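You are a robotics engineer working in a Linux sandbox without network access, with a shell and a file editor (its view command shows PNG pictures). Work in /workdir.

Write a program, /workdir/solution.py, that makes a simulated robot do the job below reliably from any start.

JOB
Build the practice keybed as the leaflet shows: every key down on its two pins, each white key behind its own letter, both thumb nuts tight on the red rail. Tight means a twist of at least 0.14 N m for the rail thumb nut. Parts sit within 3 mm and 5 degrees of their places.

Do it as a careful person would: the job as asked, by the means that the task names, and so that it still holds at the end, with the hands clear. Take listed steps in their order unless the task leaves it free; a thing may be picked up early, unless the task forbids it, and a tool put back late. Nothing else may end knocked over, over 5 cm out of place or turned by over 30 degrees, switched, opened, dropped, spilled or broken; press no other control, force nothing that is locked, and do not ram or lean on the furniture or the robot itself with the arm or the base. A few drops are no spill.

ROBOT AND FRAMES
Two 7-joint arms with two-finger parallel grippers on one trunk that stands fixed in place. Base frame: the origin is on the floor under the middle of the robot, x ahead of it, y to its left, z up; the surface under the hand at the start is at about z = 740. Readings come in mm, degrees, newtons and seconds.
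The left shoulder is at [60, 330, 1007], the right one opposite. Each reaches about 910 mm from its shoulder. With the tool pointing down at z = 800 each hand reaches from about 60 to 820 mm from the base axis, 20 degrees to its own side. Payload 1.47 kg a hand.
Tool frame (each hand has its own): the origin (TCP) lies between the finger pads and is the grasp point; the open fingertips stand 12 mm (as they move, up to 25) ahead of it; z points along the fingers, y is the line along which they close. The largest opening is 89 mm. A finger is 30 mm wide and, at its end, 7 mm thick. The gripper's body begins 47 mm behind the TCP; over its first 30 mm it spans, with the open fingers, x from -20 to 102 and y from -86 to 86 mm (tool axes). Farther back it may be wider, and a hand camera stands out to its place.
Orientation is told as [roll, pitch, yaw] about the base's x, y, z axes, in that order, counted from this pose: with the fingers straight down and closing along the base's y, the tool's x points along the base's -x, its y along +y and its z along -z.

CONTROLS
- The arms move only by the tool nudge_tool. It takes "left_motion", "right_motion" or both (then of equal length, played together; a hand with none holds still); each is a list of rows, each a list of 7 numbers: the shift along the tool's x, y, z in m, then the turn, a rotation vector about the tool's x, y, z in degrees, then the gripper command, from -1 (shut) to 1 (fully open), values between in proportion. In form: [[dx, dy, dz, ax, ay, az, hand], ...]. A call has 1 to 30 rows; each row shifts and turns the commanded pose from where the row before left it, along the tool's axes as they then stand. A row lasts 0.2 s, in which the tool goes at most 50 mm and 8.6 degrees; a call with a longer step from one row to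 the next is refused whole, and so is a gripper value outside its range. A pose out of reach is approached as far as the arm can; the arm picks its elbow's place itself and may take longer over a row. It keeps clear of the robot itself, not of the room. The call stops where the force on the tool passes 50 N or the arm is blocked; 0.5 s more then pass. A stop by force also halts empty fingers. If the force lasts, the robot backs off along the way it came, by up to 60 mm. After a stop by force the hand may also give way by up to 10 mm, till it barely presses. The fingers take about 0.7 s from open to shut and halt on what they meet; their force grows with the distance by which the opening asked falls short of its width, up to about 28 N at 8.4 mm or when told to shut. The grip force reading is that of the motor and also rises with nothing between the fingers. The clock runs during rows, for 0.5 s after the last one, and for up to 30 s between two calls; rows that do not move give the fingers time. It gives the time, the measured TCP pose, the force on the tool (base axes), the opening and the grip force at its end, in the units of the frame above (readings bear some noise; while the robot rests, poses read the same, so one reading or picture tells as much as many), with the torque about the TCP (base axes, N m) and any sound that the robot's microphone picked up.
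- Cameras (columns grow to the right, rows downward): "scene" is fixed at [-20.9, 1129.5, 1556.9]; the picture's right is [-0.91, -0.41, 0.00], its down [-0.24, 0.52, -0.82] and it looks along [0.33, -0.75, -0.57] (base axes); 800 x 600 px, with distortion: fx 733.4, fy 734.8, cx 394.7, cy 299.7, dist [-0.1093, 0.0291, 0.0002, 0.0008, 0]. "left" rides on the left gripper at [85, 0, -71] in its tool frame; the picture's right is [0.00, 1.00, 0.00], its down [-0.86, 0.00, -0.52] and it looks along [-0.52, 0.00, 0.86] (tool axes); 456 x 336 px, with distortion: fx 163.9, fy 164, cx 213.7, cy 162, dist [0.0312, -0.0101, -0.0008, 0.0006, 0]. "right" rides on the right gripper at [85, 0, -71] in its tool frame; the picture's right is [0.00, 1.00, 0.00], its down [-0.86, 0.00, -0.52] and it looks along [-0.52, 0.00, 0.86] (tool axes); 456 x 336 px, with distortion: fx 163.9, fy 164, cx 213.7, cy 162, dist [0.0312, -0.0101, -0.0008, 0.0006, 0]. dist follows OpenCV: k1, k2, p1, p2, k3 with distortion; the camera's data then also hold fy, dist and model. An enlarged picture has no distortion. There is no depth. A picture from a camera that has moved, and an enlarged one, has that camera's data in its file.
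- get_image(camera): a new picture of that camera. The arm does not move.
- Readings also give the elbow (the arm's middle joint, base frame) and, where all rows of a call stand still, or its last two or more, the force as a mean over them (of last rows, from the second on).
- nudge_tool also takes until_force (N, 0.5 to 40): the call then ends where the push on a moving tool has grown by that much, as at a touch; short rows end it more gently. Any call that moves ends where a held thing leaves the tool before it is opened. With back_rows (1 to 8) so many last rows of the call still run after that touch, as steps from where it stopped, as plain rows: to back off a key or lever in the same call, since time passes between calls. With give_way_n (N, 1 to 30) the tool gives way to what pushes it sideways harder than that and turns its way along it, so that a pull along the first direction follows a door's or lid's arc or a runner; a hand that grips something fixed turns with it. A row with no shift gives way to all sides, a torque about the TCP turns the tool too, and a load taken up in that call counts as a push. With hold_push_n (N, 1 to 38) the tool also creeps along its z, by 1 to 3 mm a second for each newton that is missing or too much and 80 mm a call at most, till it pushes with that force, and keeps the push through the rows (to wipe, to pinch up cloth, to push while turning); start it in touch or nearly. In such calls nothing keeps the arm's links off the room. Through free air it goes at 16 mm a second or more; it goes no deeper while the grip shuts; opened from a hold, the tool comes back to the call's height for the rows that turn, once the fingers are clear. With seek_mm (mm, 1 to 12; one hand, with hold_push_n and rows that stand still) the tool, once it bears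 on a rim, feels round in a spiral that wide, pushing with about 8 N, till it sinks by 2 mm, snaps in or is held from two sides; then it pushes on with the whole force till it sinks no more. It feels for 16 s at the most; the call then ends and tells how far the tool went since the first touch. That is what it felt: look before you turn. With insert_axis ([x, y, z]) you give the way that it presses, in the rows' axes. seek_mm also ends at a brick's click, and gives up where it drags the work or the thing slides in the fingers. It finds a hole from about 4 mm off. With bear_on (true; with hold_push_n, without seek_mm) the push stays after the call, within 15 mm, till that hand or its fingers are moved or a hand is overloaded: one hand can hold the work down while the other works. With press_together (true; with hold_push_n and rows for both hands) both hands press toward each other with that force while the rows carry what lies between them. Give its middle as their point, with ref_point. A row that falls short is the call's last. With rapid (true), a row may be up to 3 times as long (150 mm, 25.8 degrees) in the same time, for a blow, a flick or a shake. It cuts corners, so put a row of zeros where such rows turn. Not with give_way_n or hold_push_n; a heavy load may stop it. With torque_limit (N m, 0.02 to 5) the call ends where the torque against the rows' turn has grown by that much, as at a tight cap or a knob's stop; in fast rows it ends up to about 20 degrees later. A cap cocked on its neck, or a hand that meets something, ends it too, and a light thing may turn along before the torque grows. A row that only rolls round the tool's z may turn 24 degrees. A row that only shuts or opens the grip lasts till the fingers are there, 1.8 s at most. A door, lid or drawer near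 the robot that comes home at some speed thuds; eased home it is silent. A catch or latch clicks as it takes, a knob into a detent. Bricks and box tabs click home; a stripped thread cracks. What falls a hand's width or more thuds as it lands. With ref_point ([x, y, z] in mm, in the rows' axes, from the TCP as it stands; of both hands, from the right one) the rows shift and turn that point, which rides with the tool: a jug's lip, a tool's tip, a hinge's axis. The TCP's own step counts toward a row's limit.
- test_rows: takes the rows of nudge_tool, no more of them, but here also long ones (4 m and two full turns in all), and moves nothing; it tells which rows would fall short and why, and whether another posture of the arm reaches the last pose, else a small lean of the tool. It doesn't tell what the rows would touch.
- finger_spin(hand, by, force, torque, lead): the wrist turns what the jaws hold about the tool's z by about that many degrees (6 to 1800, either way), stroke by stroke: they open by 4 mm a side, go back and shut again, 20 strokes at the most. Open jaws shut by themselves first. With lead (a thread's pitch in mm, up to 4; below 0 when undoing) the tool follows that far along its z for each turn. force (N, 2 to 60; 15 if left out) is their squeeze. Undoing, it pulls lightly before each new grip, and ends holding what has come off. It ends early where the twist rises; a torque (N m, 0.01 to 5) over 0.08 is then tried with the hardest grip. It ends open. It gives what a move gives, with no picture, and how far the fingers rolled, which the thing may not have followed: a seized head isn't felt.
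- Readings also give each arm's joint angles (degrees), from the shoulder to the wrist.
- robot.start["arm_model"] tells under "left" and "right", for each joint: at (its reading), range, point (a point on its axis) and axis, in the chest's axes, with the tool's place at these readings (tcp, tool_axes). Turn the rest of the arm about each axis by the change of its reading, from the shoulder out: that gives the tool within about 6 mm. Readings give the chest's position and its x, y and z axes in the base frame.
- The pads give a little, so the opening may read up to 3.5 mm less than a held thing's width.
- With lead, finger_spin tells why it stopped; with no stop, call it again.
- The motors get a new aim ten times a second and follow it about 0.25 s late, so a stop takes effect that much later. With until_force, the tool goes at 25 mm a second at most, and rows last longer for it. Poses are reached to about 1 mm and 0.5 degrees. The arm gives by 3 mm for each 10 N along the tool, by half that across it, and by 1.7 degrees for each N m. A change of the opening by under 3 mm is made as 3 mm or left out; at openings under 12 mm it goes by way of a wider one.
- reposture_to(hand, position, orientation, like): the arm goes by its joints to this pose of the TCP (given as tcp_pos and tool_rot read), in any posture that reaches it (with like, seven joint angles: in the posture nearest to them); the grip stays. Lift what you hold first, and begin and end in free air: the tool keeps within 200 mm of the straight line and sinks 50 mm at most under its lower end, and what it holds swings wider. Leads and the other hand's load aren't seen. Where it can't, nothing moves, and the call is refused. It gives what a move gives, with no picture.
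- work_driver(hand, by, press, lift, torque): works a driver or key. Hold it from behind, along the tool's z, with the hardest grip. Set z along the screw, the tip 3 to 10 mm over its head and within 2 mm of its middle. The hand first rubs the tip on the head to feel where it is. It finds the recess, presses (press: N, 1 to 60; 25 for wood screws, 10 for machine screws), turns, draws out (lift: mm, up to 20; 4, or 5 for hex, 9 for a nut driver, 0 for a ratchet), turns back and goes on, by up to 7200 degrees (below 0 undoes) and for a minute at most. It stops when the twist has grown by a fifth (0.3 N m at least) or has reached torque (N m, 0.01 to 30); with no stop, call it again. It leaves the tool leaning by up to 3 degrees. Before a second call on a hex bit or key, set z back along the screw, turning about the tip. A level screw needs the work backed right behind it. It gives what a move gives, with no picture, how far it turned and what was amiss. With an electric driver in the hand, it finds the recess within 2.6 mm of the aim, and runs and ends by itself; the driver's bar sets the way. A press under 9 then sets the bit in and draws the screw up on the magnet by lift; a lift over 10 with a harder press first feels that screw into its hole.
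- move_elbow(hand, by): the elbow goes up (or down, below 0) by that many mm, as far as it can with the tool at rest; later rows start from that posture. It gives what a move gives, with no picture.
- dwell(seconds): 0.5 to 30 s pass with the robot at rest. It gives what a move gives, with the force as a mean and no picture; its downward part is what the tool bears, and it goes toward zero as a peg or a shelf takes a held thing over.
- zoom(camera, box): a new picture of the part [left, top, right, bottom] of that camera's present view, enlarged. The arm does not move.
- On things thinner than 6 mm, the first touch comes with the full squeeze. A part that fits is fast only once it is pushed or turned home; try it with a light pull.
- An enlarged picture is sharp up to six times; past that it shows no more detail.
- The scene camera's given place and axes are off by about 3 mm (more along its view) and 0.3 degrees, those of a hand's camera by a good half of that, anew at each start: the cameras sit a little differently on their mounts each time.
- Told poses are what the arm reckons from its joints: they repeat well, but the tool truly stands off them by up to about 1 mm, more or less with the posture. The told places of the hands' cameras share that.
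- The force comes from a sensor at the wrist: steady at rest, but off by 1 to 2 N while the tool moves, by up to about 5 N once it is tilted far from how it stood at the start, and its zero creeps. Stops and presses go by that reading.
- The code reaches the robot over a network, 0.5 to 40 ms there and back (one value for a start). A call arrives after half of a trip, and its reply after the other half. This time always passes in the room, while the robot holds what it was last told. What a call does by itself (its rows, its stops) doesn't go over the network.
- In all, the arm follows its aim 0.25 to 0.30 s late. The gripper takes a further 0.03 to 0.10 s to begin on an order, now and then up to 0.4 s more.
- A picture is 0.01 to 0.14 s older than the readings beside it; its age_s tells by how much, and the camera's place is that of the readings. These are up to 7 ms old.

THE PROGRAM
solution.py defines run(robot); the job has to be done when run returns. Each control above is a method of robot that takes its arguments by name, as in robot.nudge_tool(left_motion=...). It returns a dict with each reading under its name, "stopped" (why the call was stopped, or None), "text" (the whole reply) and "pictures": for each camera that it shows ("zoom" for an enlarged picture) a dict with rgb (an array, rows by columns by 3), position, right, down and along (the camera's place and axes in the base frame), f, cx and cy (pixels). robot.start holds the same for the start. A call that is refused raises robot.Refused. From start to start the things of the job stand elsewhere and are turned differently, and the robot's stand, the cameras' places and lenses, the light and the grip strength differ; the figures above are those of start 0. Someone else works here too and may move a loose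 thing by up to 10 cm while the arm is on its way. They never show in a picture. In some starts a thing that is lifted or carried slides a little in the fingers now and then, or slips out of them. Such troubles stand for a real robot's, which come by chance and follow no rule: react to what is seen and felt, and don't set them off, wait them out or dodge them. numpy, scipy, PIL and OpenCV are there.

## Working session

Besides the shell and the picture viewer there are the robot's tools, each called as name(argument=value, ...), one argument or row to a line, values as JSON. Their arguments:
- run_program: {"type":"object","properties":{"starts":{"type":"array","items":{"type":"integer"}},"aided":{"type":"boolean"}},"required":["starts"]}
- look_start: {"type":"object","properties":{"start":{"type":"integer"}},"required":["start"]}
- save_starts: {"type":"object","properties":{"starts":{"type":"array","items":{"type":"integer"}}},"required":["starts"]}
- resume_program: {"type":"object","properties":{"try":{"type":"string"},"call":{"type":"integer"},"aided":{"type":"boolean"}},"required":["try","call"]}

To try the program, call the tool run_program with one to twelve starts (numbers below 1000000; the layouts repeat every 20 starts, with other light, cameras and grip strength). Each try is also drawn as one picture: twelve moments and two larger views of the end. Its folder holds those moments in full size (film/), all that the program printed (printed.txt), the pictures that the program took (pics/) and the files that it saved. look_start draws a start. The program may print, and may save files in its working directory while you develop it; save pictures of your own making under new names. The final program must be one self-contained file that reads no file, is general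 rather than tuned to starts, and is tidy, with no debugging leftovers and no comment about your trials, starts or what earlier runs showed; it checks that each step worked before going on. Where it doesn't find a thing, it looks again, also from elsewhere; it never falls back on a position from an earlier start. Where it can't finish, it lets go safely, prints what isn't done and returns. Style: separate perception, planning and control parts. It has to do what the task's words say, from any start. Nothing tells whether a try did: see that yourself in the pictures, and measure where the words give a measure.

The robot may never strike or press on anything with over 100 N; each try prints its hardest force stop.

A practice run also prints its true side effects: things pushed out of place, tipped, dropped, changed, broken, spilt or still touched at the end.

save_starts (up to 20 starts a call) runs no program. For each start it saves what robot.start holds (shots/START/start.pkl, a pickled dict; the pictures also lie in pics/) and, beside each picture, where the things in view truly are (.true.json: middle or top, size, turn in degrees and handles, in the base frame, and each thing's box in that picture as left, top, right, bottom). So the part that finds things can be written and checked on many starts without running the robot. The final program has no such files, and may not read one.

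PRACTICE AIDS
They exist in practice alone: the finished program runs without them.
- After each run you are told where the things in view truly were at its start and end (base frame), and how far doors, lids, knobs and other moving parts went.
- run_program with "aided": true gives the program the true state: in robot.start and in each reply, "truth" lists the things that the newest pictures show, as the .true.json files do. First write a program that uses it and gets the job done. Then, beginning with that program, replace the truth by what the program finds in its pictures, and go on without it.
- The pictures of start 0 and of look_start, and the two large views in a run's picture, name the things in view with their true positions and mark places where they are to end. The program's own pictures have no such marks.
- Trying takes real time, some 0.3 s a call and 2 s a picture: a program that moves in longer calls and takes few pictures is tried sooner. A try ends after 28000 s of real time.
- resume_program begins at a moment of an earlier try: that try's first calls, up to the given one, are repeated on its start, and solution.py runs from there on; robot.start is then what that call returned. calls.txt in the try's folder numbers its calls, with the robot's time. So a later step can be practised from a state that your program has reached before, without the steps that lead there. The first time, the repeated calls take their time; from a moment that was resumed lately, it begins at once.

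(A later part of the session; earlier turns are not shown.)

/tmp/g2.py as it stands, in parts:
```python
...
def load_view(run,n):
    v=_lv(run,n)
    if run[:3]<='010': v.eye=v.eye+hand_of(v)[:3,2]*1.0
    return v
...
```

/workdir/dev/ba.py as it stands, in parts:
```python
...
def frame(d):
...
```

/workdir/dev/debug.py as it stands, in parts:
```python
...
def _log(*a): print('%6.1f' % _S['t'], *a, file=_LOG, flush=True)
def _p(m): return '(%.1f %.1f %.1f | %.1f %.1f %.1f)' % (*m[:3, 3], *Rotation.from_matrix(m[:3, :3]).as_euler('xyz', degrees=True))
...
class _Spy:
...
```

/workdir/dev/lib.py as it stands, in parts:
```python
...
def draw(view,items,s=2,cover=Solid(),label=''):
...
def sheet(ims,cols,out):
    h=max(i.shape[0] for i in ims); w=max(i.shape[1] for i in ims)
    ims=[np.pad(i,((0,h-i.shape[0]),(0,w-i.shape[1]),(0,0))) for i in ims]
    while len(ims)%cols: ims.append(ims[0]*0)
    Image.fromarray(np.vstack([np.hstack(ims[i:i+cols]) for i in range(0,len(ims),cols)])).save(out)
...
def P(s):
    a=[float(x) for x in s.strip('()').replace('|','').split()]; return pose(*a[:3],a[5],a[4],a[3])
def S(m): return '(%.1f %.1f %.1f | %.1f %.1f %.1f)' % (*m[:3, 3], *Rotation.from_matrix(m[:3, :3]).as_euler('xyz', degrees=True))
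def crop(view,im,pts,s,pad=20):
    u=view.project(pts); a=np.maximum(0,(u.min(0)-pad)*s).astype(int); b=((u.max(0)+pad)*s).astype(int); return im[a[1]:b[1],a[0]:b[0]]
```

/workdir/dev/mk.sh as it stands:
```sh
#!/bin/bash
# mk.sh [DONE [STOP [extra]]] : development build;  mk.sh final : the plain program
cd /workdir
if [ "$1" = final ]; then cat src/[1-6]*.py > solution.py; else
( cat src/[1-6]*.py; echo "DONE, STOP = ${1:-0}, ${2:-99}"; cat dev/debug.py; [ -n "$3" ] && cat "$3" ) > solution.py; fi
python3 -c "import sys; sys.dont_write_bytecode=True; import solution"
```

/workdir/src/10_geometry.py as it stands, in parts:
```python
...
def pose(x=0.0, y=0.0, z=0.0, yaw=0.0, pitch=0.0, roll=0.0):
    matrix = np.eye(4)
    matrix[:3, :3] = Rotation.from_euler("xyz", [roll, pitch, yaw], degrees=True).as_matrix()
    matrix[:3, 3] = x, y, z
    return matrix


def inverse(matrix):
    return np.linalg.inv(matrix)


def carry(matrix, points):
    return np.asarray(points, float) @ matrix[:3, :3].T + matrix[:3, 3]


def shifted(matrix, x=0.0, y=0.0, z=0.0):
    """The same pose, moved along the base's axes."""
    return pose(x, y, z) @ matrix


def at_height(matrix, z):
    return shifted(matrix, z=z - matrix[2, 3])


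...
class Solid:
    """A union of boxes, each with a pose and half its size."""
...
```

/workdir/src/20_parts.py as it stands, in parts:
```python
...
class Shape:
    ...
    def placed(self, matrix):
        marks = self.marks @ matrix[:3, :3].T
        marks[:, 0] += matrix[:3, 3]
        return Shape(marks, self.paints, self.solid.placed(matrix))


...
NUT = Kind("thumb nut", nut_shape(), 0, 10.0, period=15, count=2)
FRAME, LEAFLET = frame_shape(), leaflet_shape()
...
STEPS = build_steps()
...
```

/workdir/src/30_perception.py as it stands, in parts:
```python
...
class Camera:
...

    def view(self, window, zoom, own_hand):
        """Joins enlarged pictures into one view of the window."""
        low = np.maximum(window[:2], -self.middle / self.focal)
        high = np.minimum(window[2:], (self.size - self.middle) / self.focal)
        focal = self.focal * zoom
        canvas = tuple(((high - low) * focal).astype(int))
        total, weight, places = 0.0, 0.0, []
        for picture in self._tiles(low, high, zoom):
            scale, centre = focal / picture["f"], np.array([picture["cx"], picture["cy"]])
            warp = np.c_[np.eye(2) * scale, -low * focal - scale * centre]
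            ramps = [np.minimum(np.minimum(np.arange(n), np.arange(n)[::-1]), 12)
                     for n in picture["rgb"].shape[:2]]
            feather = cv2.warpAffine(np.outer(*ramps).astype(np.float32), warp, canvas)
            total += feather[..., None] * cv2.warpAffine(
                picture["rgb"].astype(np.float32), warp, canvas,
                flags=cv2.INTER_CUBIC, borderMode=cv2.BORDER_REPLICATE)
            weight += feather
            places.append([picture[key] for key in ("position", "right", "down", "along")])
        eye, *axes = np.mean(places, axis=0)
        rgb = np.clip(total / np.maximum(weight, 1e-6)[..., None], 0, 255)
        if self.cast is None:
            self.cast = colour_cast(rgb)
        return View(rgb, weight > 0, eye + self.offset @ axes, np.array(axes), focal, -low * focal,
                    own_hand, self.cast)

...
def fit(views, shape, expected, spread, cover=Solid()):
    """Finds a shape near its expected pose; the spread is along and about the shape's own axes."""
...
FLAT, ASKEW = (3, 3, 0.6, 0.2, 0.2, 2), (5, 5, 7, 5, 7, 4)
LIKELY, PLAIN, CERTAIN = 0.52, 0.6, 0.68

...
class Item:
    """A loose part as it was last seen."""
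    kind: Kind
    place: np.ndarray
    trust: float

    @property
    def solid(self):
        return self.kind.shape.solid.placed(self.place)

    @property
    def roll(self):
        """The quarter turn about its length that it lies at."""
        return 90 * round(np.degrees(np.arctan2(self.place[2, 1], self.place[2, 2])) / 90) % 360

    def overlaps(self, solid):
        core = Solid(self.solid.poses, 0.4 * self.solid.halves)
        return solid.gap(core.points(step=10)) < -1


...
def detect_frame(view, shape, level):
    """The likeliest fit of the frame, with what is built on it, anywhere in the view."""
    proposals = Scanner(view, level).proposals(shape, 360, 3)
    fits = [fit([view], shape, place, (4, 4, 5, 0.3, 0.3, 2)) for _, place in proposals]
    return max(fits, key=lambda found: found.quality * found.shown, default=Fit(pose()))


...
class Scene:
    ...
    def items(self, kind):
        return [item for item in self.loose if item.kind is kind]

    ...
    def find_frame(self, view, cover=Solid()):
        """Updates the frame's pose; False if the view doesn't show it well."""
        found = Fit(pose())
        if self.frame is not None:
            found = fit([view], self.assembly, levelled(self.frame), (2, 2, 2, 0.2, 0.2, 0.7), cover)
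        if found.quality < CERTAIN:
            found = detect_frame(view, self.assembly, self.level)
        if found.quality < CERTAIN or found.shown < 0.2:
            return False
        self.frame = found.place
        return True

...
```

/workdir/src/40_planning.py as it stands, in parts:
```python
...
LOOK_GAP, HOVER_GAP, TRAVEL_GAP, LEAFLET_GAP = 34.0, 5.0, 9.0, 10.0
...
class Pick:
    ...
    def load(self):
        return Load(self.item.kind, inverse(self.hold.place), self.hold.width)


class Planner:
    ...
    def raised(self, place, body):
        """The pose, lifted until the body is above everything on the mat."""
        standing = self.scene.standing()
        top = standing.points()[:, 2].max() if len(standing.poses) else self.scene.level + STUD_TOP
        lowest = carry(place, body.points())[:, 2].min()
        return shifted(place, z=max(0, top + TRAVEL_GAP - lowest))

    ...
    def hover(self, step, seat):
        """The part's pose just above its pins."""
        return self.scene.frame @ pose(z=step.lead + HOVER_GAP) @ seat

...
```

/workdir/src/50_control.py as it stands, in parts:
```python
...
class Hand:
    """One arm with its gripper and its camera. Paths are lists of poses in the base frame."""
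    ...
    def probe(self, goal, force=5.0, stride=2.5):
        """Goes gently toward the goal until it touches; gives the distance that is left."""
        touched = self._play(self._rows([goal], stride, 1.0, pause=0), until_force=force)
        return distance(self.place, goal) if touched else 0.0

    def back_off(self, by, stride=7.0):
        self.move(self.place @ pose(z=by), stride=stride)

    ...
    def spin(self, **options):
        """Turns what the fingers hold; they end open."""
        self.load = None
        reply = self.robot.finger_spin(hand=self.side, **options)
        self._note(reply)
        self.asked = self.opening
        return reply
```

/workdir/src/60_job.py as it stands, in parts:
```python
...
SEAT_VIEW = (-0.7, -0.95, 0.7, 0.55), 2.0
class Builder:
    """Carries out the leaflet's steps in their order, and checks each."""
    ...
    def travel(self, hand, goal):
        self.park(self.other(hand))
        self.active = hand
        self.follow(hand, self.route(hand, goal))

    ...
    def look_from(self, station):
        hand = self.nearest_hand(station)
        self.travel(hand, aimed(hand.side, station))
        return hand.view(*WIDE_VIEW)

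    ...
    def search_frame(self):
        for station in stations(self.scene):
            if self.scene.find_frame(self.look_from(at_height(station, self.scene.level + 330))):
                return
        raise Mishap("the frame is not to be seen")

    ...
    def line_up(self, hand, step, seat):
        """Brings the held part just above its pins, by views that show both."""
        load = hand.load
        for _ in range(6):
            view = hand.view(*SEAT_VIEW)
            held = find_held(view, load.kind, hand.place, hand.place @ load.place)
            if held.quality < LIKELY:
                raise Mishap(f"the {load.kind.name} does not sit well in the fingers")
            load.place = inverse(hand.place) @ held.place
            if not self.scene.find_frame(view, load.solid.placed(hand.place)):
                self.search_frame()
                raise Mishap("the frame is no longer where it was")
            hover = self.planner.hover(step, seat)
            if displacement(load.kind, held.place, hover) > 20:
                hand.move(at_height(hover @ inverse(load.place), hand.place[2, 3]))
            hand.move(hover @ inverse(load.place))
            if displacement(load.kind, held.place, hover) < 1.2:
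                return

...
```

View /tmp/o.png

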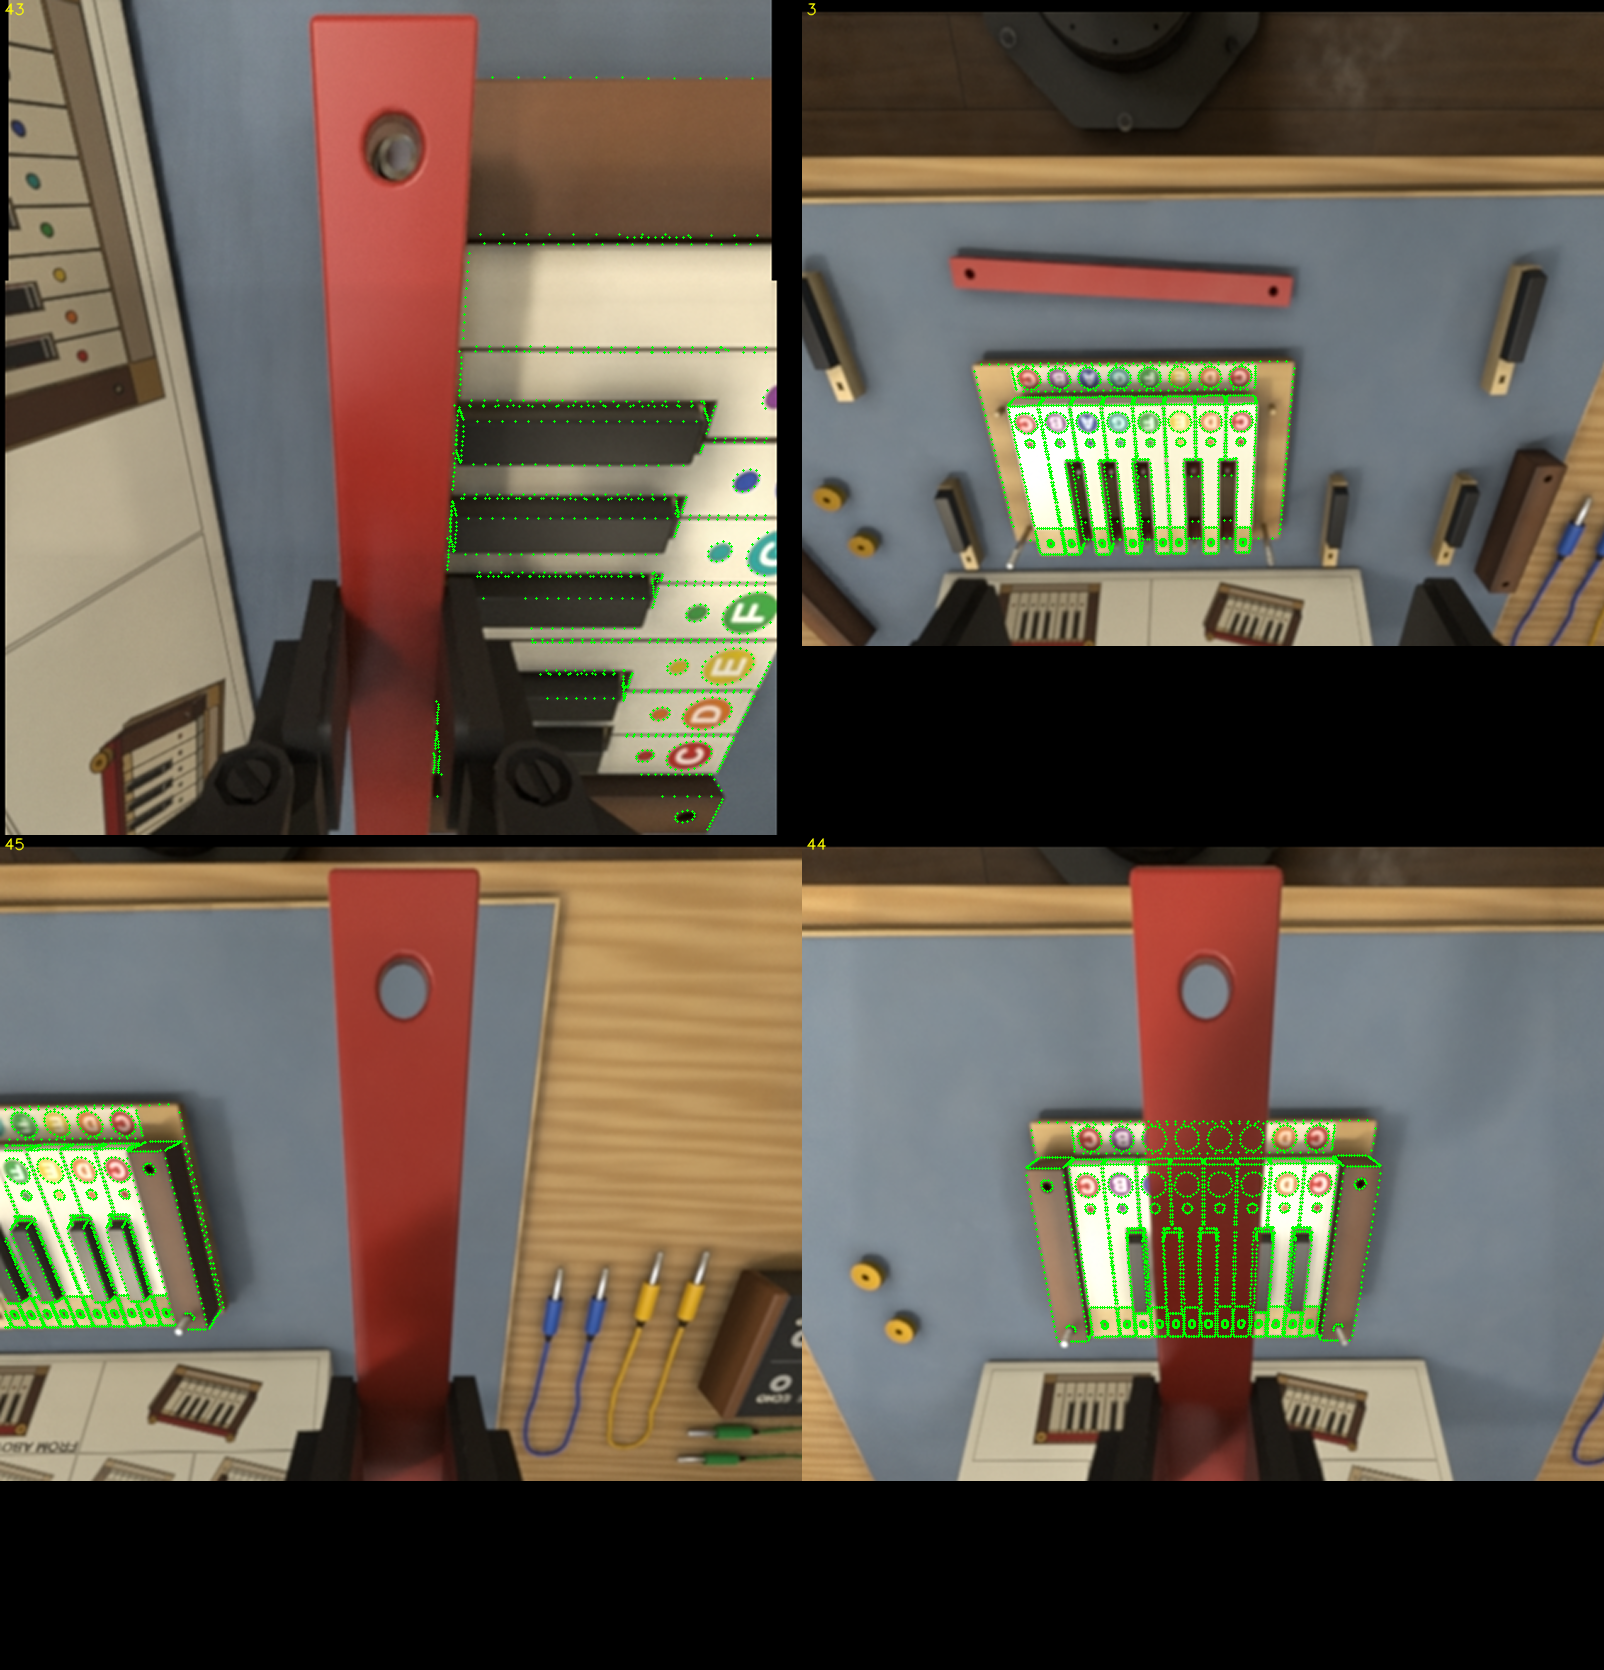

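```bash
cd /workdir && cat > /tmp/t5.py <<'E'
exec(open('/workdir/dev/resid.py').read())
def asm(n): return sum((s.kind.shape.placed(s.seat) for s in STEPS[:n]),FRAME)
# false frames: views without the frame, and shifted starts
for run,n,k in(('010_start0',5,0),('010_start0',6,0),('010_start0',7,0),('010_start0',11,1),('011_start21',9,8),('011_start21',15,9),('011_start21',33,13),('011_start21',37,14),('011_start21',47,15),('011_start21',7,8),('011_start21',8,8)):
    v=load_view(run,n); t=time.time(); f=detect_frame(v,asm(k),752); print(run,n,S(f.place),'%.2f %.2f'%(f.quality,f.shown),round(time.time()-t,1))
fr=P('(515.2 77.6 751.8 | 0 0 0.4)')
for n,k in((14,9),(22,10),(35,13),(43,15)):
    v=load_view('011_start21',n)
    print(n,[round(fit([v],asm(k),fr@pose(dx,dy),(2,2,2,.2,.2,.7)).quality,2) for dx,dy in((0,0),(0,4),(0,8),(0,14),(0,23.5),(0,-23.5),(4,0),(8,0),(15,0),(-15,0),(30,0),(40,40))])
E
python3 /tmp/t5.py
```

```text
010_start0 5 (414.6 73.2 751.5 | -0.0 0.0 0.0) 0.74 0.58 1.3
010_start0 6 (413.1 75.6 751.6 | -0.0 0.0 0.1) 0.74 0.57 1.1
010_start0 7 (0.0 0.0 0.0 | 0.0 0.0 0.0) 0.00 0.00 0.5
010_start0 11 (0.0 0.0 0.0 | 0.0 0.0 0.0) 0.00 0.00 0.5
011_start21 9 (0.0 0.0 0.0 | 0.0 0.0 0.0) 0.00 0.00 0.4
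011_start21 15 (0.0 0.0 0.0 | 0.0 0.0 0.0) 0.00 0.00 0.4
011_start21 33 (0.0 0.0 0.0 | 0.0 0.0 0.0) 0.00 0.00 0.5
011_start21 37 (0.0 0.0 0.0 | 0.0 0.0 0.0) 0.00 0.00 0.8
011_start21 47 (0.0 0.0 0.0 | 0.0 0.0 0.0) 0.00 0.00 1.5
011_start21 7 (0.0 0.0 0.0 | 0.0 0.0 0.0) 0.00 0.00 2.4
011_start21 8 (516.4 77.1 751.8 | -0.1 0.1 0.4) 0.90 0.62 2.5
14 [np.float64(0.9), np.float64(0.9), np.float64(0.12), np.float64(0.12), np.float64(0.07), np.float64(0.11), np.float64(0.9), np.float64(0.17), np.float64(0.18), np.float64(0.25), np.float64(0.13), np.float64(0.05)]
22 [np.float64(0.88), np.float64(0.88), np.float64(0.15), np.float64(0.12), np.float64(0.1), np.float64(0.11), np.float64(0.88), np.float64(0.16), np.float64(0.18), np.float64(0.24), np.float64(0.12), np.float64(0.06)]
35 [np.float64(0.85), np.float64(0.85), np.float64(0.15), np.float64(0.14), np.float64(0.09), np.float64(0.18), np.float64(0.85), np.float64(0.16), np.float64(0.19), np.float64(0.26), np.float64(0.17), np.float64(0.05)]
43 [np.float64(0.26), np.float64(0.26), np.float64(0.25), np.float64(0.08), np.float64(0.08), np.float64(0.09), np.float64(0.26), np.float64(0.12), np.float64(0.13), np.float64(0.21), np.float64(0.06), np.float64(0.04)]
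```

```bash
cd /workdir && python3 - <<'E'
def sub(f,a,b,n=1):
    s=open(f).read(); assert s.count(a)>=1,(f,a); open(f,'w').write(s.replace(a,b) if n==0 else s.replace(a,b,n))
f='src/30_perception.py'
sub(f,'LIKELY, PLAIN, CERTAIN = 0.52, 0.6, 0.68','POSSIBLE, LIKELY, PLAIN = 0.42, 0.52, 0.6')
sub(f,'< CERTAIN','< POSSIBLE',0)
sub(f,'> 0.42','> POSSIBLE',0)
f='src/50_control.py'
sub(f,'''    def view(self, window''','''    @property
    def burden(self):
        """The solid of its load, in the base frame."""
        return self.load.solid.placed(self.place) if self.load else Solid()

    def view(self, window''')
f='src/60_job.py'
sub(f,'''            if self.scene.find_frame(self.look_from(at_height(station, self.scene.level + 330))):
''','''            view = self.look_from(at_height(station, self.scene.level + 330))
            if self.scene.find_frame(view, self.active.burden):
''')
sub(f,'find_frame(view, load.solid.placed(hand.place))','find_frame(view, hand.burden)')
E
cat > dev/x_nut.py <<'E'
def _screw(self, hand, step, seat):
    goal = self.planner.hover(step, seat) @ inverse(hand.load.place)
    self.travel(hand, self.planner.raised(goal, hand.body))
    self.line_up(hand, step, seat)
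    inside = hand.load.place
    hand.probe(shifted(hand.place, z=-(HOVER_GAP + step.lead)), force=3, stride=1.5)
    _log('nut at', _p(inverse(self.scene.frame @ seat) @ hand.place @ inside))
    for i in range(3):
        r = hand.spin(by=720, lead=1.0, torque=0.22, force=15)
        _log('SPIN', r['stopped'], _p(inverse(self.scene.frame @ seat) @ hand.place @ inside), hand.opening, hand.joints)
        _log(r['text'])
        hand.view(*SEAT_VIEW)
    raise robot_stop()
class robot_stop(Exception): pass
Builder.screw_on = _screw
Builder.ATTEMPTS = 2
E
dev/mk.sh 15 17 dev/x_nut.py
```

```text
(no output)
```

resume_program(
  try="011_start21",
  call=424,
  aided=true,
)

```text
start 21: the program crashed; ended at 757 s after 87 calls; force stops 0; side effects: none; picture: runs/012_start21/film.png
truly, at the start (base frame, mm): key frame middle [515.0, 78.0, 788.0], turned -90.0 degrees; low c piano key middle [410.0, 307.0, 761.0], turned -94.0 degrees; d piano key middle [415.0, -265.0, 761.0], turned -89.0 degrees; e piano key middle [413.0, -97.0, 761.0], turned -93.0 degrees; f piano key middle [587.0, -151.0, 761.0], turned -86.0 degrees; g piano key middle [410.0, 251.0, 761.0], turned -90.0 degrees; a piano key middle [583.0, 309.0, 761.0], turned -94.0 degrees; b piano key middle [409.0, 419.0, 761.0], turned -89.0 degrees; high c piano key middle [414.0, -209.0, 761.0], turned -91.0 degrees; sharp piano key middle [583.0, 253.0, 766.0], turned -89.0 degrees; sharp piano key middle [409.0, 363.0, 766.0], turned -88.0 degrees; sharp piano key middle [582.0, 365.0, 766.0], turned -91.0 degrees; sharp piano key middle [414.0, -153.0, 766.0], turned -90.0 degrees; sharp piano key middle [586.0, -95.0, 766.0], turned -89.0 degrees; cheek block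 middle [582.0, 421.0, 769.0], turned -90.0 degrees; cheek block middle [671.0, -263.0, 769.0], turned 107.0 degrees
truly, at the end (base frame, mm): key frame middle [515.0, 79.0, 788.0], turned -89.0 degrees; low c piano key middle [524.0, 161.0, 785.0], turned -90.0 degrees; d piano key middle [525.0, 138.0, 785.0], turned -89.0 degrees; e piano key middle [525.0, 114.0, 785.0], turned -89.0 degrees; f piano key middle [525.0, 90.0, 785.0], turned -89.0 degrees; g piano key middle [525.0, 67.0, 785.0], turned -90.0 degrees; a piano key middle [525.0, 44.0, 785.0], turned -90.0 degrees; b piano key middle [525.0, 20.0, 785.0], turned -89.0 degrees; high c piano key middle [527.0, -4.0, 785.0], turned -89.0 degrees; sharp piano key middle [549.0, 152.0, 790.0], turned -90.0 degrees; sharp piano key middle [550.0, 82.0, 790.0], turned -90.0 degrees; sharp piano key middle [549.0, 123.0, 790.0], turned -90.0 degrees; sharp piano key middle [550.0, 29.0, 790.0], turned -89.0 degrees; sharp piano key middle [550.0, 55.0, 790.0], turned -90.0 degrees; cheek block middle [524.0, 187.0, 786.0], turned -90.0 degrees; cheek block middle [527.0, -30.0, 786.0], turned 91.0 degrees
Traceback (most recent call last):
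  File "solution.py", line 1617, in run
    _run(spy)
    ~~~~^^^^^
  File "solution.py", line 1555, in run
    builder.build()
    ~~~~~~~~~~~~~^^
  File "solution.py", line 1542, in build
    self.advance(step)
    ~~~~~~~~~~~~^^^^^^
  File "solution.py", line 1574, in new
    r = old(*a, **k)
  File "solution.py", line 1518, in advance
    (self.screw_on if step.kind is NUT else self.fit_part)(hand, step, pick.seat)
    ~~~~~~~~~~~~~~~~~~~~~~~~~~~~~~~~~~~~~~~~~~~~~~~~~~~~~~^^^^^^^^^^^^^^^^^^^^^^^
  File "solution.py", line 1631, in _screw
    raise robot_stop()
<run_path>.robot_stop
```

```bash
cd /workdir; cut -c1-420 runs/012_start21/log.txt | grep -v "^right\|^chest\|^truth"
```

```text
   0.0   #1 get_image ['taken']
   0.0   #2 get_image ['taken']
 503.6 calib left True [-0.79  1.6   1.66]
 505.0 calib right True [ 0.24 -1.31  3.68]
 511.1  v3 frame True (513.3 77.2 752.0 | -0.2 0.0 0.5) q0.56 s1.00
 515.8  v4 frame True (513.6 76.9 751.9 | -0.1 0.1 0.5) q0.84 s1.00
 515.8  v4 parts False  missing ['thumb nut']
 522.5  v5 parts False  missing ['thumb nut']
 533.4  v6 parts False  missing []
 533.4 leaflet (214.8 0.0 127.6 | 0.1 27.4 -0.0) q0.90 s0.33
 533.4 == rail  (call 28, real 77)
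 543.8  pick left direct (372.3 52.5 780.8 | -0.0 0.0 86.9) open 38
 547.4  v7 item True 0.79 (373.9 73.9 751.7 | 0.0 -0.0 86.9) from (373.4 72.5 752.3 | -0.0 0.0 86.9)
 550.4  probe left 0.0 (373.3 54.1 780.2 | 0.1 0.2 86.9) [-0.3, 0.1, 0.1] #34
 551.5  grasp 20.0 of 20.2 [-0.5, 0.1, -0.1] #35
 555.7  v8 held 0.76 (581.5 77.4 832.5 | 0.6 0.1 90.7) diff (0.0 0.0 0.1 | 0.0 0.0 0.3)
 555.7  v8 frame True (514.3 78.3 751.9 | -0.1 0.0 0.4) q0.67 s0.88
 557.8  v9 held 0.80 (583.3 79.2 830.6 | -0.1 0.0 90.2) diff (0.2 -0.4 -0.1 | 0.0 -0.0 -0.0)
 557.8  v9 frame True (514.7 78.5 751.7 | -0.1 -0.0 0.3) q0.62 s0.86
 563.1  probe left 0.0 (583.2 58.1 831.2 | -0.2 -0.2 90.5) [-0.5, 0.2, 2.4] #44
 566.8  v10 frame True (514.4 78.4 751.5 | -0.1 0.0 0.4) q0.76 s0.92
 566.8  v10 seated 0.94 (-0.4 -0.5 -0.0 | 0.0 -0.0 0.2) d1.0
 566.8 == left thumb nut  (call 49, real 140)
 571.3  pick right RELAY (610.5 -197.4 780.9 | -0.0 -0.0 6.0) open 40
 574.7  v11 item True 1.01 (610.3 -196.2 751.5 | -0.0 -0.0 6.0) from (610.5 -197.4 751.9 | -0.0 -0.0 6.0)
 578.0  probe left 0.0 (610.2 -195.8 780.3 | -0.1 -0.1 5.9) [0.4, -0.5, -0.2] #55
 578.9  grasp 22.4 of 21.6 [0.1, -1.3, -0.4] #56
 588.0  probe left 3.6 (373.5 71.9 780.1 | 0.1 -0.1 -3.3) [0.1, -0.8, 0.2] #60
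 590.5 == left thumb nut  (call 62, real 183)
 595.0  pick left direct (373.4 72.5 780.5 | 0.0 0.0 -3.1) open 40
 598.4  v12 item True 0.98 (373.7 71.2 751.6 | 0.0 -0.0 -3.1) from (373.4 72.5 751.5 | 0.0 0.0 -3.1)
 601.7  probe left 0.0 (373.5 70.0 781.0 | -0.3 0.2 -3.0) [-0.3, 0.3, 0.0] #68
 602.8  grasp 22.0 of 21.6 [0.1, 0.5, -0.2] #69
 607.1  v13 held 0.67 (583.7 186.2 834.2 | -0.1 -0.1 -0.1) diff (0.0 -0.2 -0.0 | -0.0 0.0 0.0)
 607.1  v13 frame True (514.6 77.3 751.9 | 0.0 -0.0 0.4) q0.81 s0.37
 609.2  v14 held 0.73 (582.3 186.0 829.8 | 0.2 0.3 0.7) diff (0.3 -0.2 0.1 | -0.0 0.0 0.0)
 609.2  v14 frame True (514.7 77.0 752.1 | -0.0 -0.0 0.3) q0.79 s0.37
 613.3  probe left 8.7 (582.1 186.8 850.0 | -0.1 -0.1 0.2) [-0.3, 0.5, 0.0] #78
 613.3 nut at (-0.1 0.4 8.4 | -0.1 -0.1 -0.1)
 669.3   #79 finger_spin ['fingers rolled: 720.0', 'strokes: 6']
 669.3 SPIN None (-1.0 1.7 6.2 | -0.4 0.4 179.8) 34.4 [28.6, 21.8, -14.3, 109.9, 6.3, 48.9, 11.3]
 669.3 time: 669.3
left_tcp_pos: [581.6, 187.0, 847.8]
left_tool_rot: [-0.4, 0.4, -179.9]
left_contact_force: [-0.4, 0.2, -0.1]
left_mean force: [-0.25, 0.27, -0.08]
left_wrist_torque: [-0.02, -0.07, 0.01]
left_gripper_width: 34.4
left_gripper_force: 0.0
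left_joint angles: [28.6, 21.8, -14.3, 109.9, 6.3, 48.9, 11.3]
left_elbow: [202.9, 267.0, 1260.1]
fingers rolled: 720.0
strokes: 6
 709.8   #82 finger_spin ['fingers rolled: 720.0', 'strokes: 5']
 709.8 SPIN None (-0.2 1.1 4.2 | -0.1 -0.6 -0.9) 34.4 [-8.0, 23.2, 25.5, 110.2, -13.2, 48.7, -156.3]
 709.8 time: 709.8
left_tcp_pos: [581.7, 187.5, 845.8]
left_tool_rot: [-0.1, -0.6, -0.6]
left_contact_force: [-0.1, 0.2, -0.2]
left_mean force: [-0.15, 0.2, -0.12]
left_wrist_torque: [-0.01, -0.03, 0.0]
left_gripper_width: 34.4
left_gripper_force: 0.0
left_joint angles: [-8.0, 23.2, 25.5, 110.2, -13.2, 48.7, -156.3]
left_elbow: [220.9, 330.0, 1258.1]
fingers rolled: 720.0
strokes: 5
 757.1   #85 finger_spin ['fingers rolled: 720.0', 'strokes: 5']
 757.1 SPIN None (0.0 1.5 2.5 | -0.2 -0.9 -1.0) 34.4 [-21.6, 27.1, 40.8, 110.1, -22.9, 50.1, -149.9]
 757.1 time: 757.1
left_tcp_pos: [581.8, 187.9, 844.1]
left_tool_rot: [-0.2, -0.9, -0.7]
left_contact_force: [0.0, 0.1, 0.0]
left_mean force: [-0.24, 0.14, -0.15]
left_wrist_torque: [0.0, 0.0, 0.0]
left_gripper_width: 34.4
left_gripper_force: 0.1
left_joint angles: [-21.6, 27.1, 40.8, 110.1, -22.9, 50.1, -149.9]
left_elbow: [229.0, 360.0, 1250.0]
fingers rolled: 720.0
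strokes: 5
```

```bash
cd /workdir && cat > /tmp/v2.py <<'E'
exec(open('/workdir/dev/resid.py').read())
run='012_start21'; fr=P('(514.7 77.6 751.9 | 0 0 0.4)')
def asm(n): return sum((s.kind.shape.placed(s.seat) for s in STEPS[:n]),FRAME)
ims=[]
for n in (14,15,16,17):
    v=load_view(run,n); f=fit([v],asm(16),fr,(2,2,2,.2,.2,.7)); seat=f.place@STEPS[16].seat
    g=fit([v],NUT.shape,seat@pose(z={14:17,15:6,16:4,17:2}[n]),(.3,.3,5,.1,.1,.1))
    print(n,S(f.place),round(f.quality,2),S(inverse(seat)@g.place),round(g.quality,2))
    im=draw(v,[(NUT.shape,g.place,'')],s=4,label=str(n)); ims.append(crop(v,im,carry(g.place,NUT.points),4,pad=50))
sheet(ims,2,'/tmp/o.png')
E
python3 /tmp/v2.py
```

```text
14 (514.7 77.0 752.1 | 0.0 -0.0 0.3) 0.8 (0.0 -0.0 17.1 | 0.0 0.0 0.0) 0.73
15 (513.6 78.5 751.5 | 0.1 -0.1 0.4) 0.66 (-0.0 0.1 6.7 | -0.0 -0.0 0.0) 0.87
16 (515.5 77.9 752.1 | 0.1 0.0 0.5) 0.77 (0.0 0.2 3.7 | -0.0 0.0 0.0) 0.78
17 (515.3 77.9 751.9 | 0.1 0.0 0.5) 0.77 (0.0 0.2 1.7 | -0.0 0.0 0.0) 0.78
```

View /tmp/o.png

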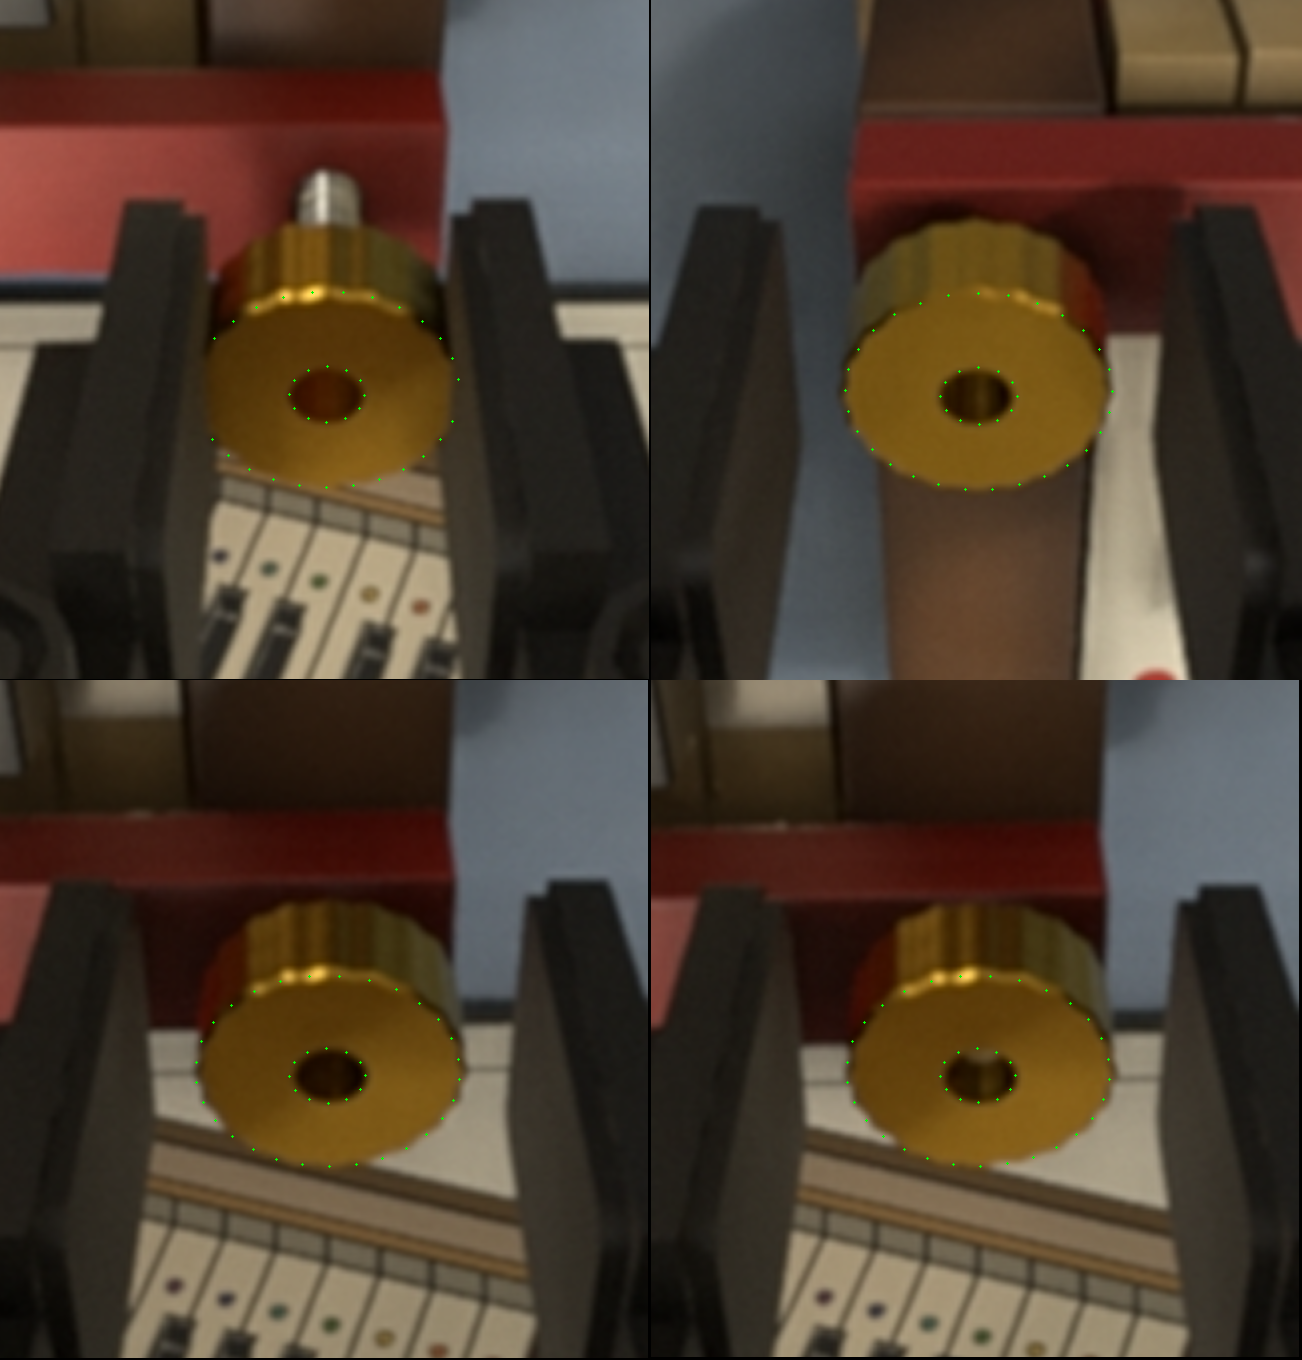

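```bash
cd /workdir && tail -3 runs/012_start21/calls.txt; cat > dev/x_nut2.py <<'E'
def run(robot):
    _S['t0'] = _time.time(); spy = _Spy(robot)
    hand = Hand(spy, 'left')
    for by, tq in ((1800, 0.2), (90, 0.2), (90, 0.25)):
        r = hand.spin(by=by, lead=1.0, torque=tq, force=15)
        _log({k: v for k, v in r.items() if k not in ('text', 'truth', 'pictures') and not k.startswith(('right', 'chest'))})
        _log([l for l in r['text'].split('\n') if not l.startswith(('right', 'chest', 'truth'))])
    hand.view(*SEAT_VIEW)
    hand.back_off(40)
E
dev/mk.sh 15 17 dev/x_nut2.py
```

```text
509 757.1 s finger_spin
510 757.1 s zoom
511 757.2 s zoom
```

resume_program(
  try="012_start21",
  call=511,
  aided=true,
)

```text
start 21: the program ran to its end; ended at 801 s after 7 calls; force stops 0; side effects: none; picture: runs/013_start21/film.png
truly, at the start (base frame, mm): key frame middle [515.0, 78.0, 788.0], turned -90.0 degrees; low c piano key middle [410.0, 307.0, 761.0], turned -94.0 degrees; d piano key middle [415.0, -265.0, 761.0], turned -89.0 degrees; e piano key middle [413.0, -97.0, 761.0], turned -93.0 degrees; f piano key middle [587.0, -151.0, 761.0], turned -86.0 degrees; g piano key middle [410.0, 251.0, 761.0], turned -90.0 degrees; a piano key middle [583.0, 309.0, 761.0], turned -94.0 degrees; b piano key middle [409.0, 419.0, 761.0], turned -89.0 degrees; high c piano key middle [414.0, -209.0, 761.0], turned -91.0 degrees; sharp piano key middle [583.0, 253.0, 766.0], turned -89.0 degrees; sharp piano key middle [409.0, 363.0, 766.0], turned -88.0 degrees; sharp piano key middle [582.0, 365.0, 766.0], turned -91.0 degrees; sharp piano key middle [414.0, -153.0, 766.0], turned -90.0 degrees; sharp piano key middle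 [586.0, -95.0, 766.0], turned -89.0 degrees; cheek block middle [582.0, 421.0, 769.0], turned -90.0 degrees; cheek block middle [671.0, -263.0, 769.0], turned 107.0 degrees
truly, at the end (base frame, mm): key frame middle [515.0, 79.0, 788.0], turned -89.0 degrees; low c piano key middle [524.0, 161.0, 785.0], turned -89.0 degrees; d piano key middle [525.0, 138.0, 785.0], turned -89.0 degrees; e piano key middle [525.0, 114.0, 785.0], turned -89.0 degrees; f piano key middle [525.0, 90.0, 785.0], turned -89.0 degrees; g piano key middle [525.0, 67.0, 785.0], turned -90.0 degrees; a piano key middle [526.0, 44.0, 785.0], turned -90.0 degrees; b piano key middle [525.0, 20.0, 785.0], turned -89.0 degrees; high c piano key middle [527.0, -4.0, 785.0], turned -89.0 degrees; sharp piano key middle [549.0, 152.0, 790.0], turned -89.0 degrees; sharp piano key middle [550.0, 82.0, 790.0], turned -89.0 degrees; sharp piano key middle [549.0, 123.0, 790.0], turned -90.0 degrees; sharp piano key middle [550.0, 29.0, 790.0], turned -89.0 degrees; sharp piano key middle [550.0, 55.0, 790.0], turned -89.0 degrees; cheek block middle [524.0, 187.0, 786.0], turned -90.0 degrees; cheek block middle [527.0, -30.0, 786.0], turned 91.0 degrees
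```

```bash
cd /workdir; ls runs | tail -4; cut -c1-900 runs/013_start21/log.txt
```

```text
010_start21
011_start21
012_start21
013_start21
   0.0   #1 get_image ['taken']
 776.6   #2 finger_spin ['fingers rolled: 11.0', 'strokes: 2', 'stopped: the twist at the wrist rose to the torque asked for']
 776.6 {'stopped': 'the twist at the wrist rose to the torque asked for', 'time': 776.6, 'left_tcp_pos': [581.5, 187.4, 844.2], 'left_tool_rot': [-0.1, 0.5, 161.2], 'left_contact_force': [-0.1, 0.2, -0.2], 'left_mean force': [-0.25, 0.29, -0.19], 'left_wrist_torque': [-0.02, -0.03, -0.01], 'left_gripper_width': 34.4, 'left_gripper_force': 0.0, 'left_joint angles': [3.5, 21.8, 12.8, 110.4, -6.4, 47.9, 0.8], 'left_elbow': [215.9, 309.2, 1260.0], 'fingers rolled': 11.0, 'strokes': 2}
 776.6 ['time: 776.6', 'left_tcp_pos: [581.5, 187.4, 844.2]', 'left_tool_rot: [-0.1, 0.5, 161.2]', 'left_contact_force: [-0.1, 0.2, -0.2]', 'left_mean force: [-0.25, 0.29, -0.19]', 'left_wrist_torque: [-0.02, -0.03, -0.01]', 'left_gripper_width: 34.4', 'left_gripper_force: 0.0', 'left_joint angles: [3.5, 21.8, 12.8, 110.4, -6.4, 47.9, 0.8]', 'left_elbow: [215.9, 309.2, 1260.0]', 'fingers rolled: 11.0', 'strokes: 2', 'stopped: the twist at the wrist rose to the torque asked for']
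 787.3   #3 finger_spin ['fingers rolled: 1.0', 'strokes: 2', 'stopped: the twist at the wrist rose to the torque asked for']
 787.3 {'stopped': 'the twist at the wrist rose to the torque asked for', 'time': 787.3, 'left_tcp_pos': [581.7, 187.4, 844.2], 'left_tool_rot': [0.0, 0.5, 158.3], 'left_contact_force': [-0.3, 0.2, -0.5], 'left_mean force': [-0.3, 0.28, -0.31], 'left_wrist_torque': [-0.01, -0.06, -0.01], 'left_gripper_width': 34.4, 'left_gripper_force': 0.0, 'left_joint angles': [3.1, 21.9, 13.2, 110.4, -6.5, 47.9, -2.0], 'left_elbow': [215.9, 309.2, 1260.0], 'fingers rolled': 1.0, 'strokes': 2}
 787.3 ['time: 787.3', 'left_tcp_pos: [581.7, 187.4, 844.2]', 'left_tool_rot: [0.0, 0.5, 158.3]', 'left_contact_force: [-0.3, 0.2, -0.5]', 'left_mean force: [-0.3, 0.28, -0.31]', 'left_wrist_torque: [-0.01, -0.06, -0.01]', 'left_gripper_width: 34.4', 'left_gripper_force: 0.0', 'left_joint angles: [3.1, 21.9, 13.2, 110.4, -6.5, 47.9, -2.0]', 'left_elbow: [215.9, 309.2, 1260.0]', 'fingers rolled: 1.0', 'strokes: 2', 'stopped: the twist at the wrist rose to the torque asked for']
 798.7   #4 finger_spin ['fingers rolled: 1.0', 'strokes: 2', 'stopped: the twist at the wrist rose to the torque asked for']
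 798.7 {'stopped': 'the twist at the wrist rose to the torque asked for', 'time': 798.7, 'left_tcp_pos': [581.9, 187.2, 844.2], 'left_tool_rot': [-0.1, 0.5, 153.9], 'left_contact_force': [-0.4, 0.2, 0.0], 'left_mean force': [-0.25, 0.25, -0.17], 'left_wrist_torque': [-0.02, -0.06, 0.0], 'left_gripper_width': 34.4, 'left_gripper_force': 0.2, 'left_joint angles': [2.7, 22.0, 13.7, 110.3, -6.8, 47.9, -6.2], 'left_elbow': [216.1, 310.1, 1260.0], 'fingers rolled': 1.0, 'strokes': 2}
 798.7 ['time: 798.7', 'left_tcp_pos: [581.9, 187.2, 844.2]', 'left_tool_rot: [-0.1, 0.5, 153.9]', 'left_contact_force: [-0.4, 0.2, 0.0]', 'left_mean force: [-0.25, 0.25, -0.17]', 'left_wrist_torque: [-0.02, -0.06, 0.0]', 'left_gripper_width: 34.4', 'left_gripper_force: 0.2', 'left_joint angles: [2.7, 22.0, 13.7, 110.3, -6.8, 47.9, -6.2]', 'left_elbow: [216.1, 310.1, 1260.0]', 'fingers rolled: 1.0', 'strokes: 2', 'stopped: the twist at the wrist rose to the torque asked for']
```

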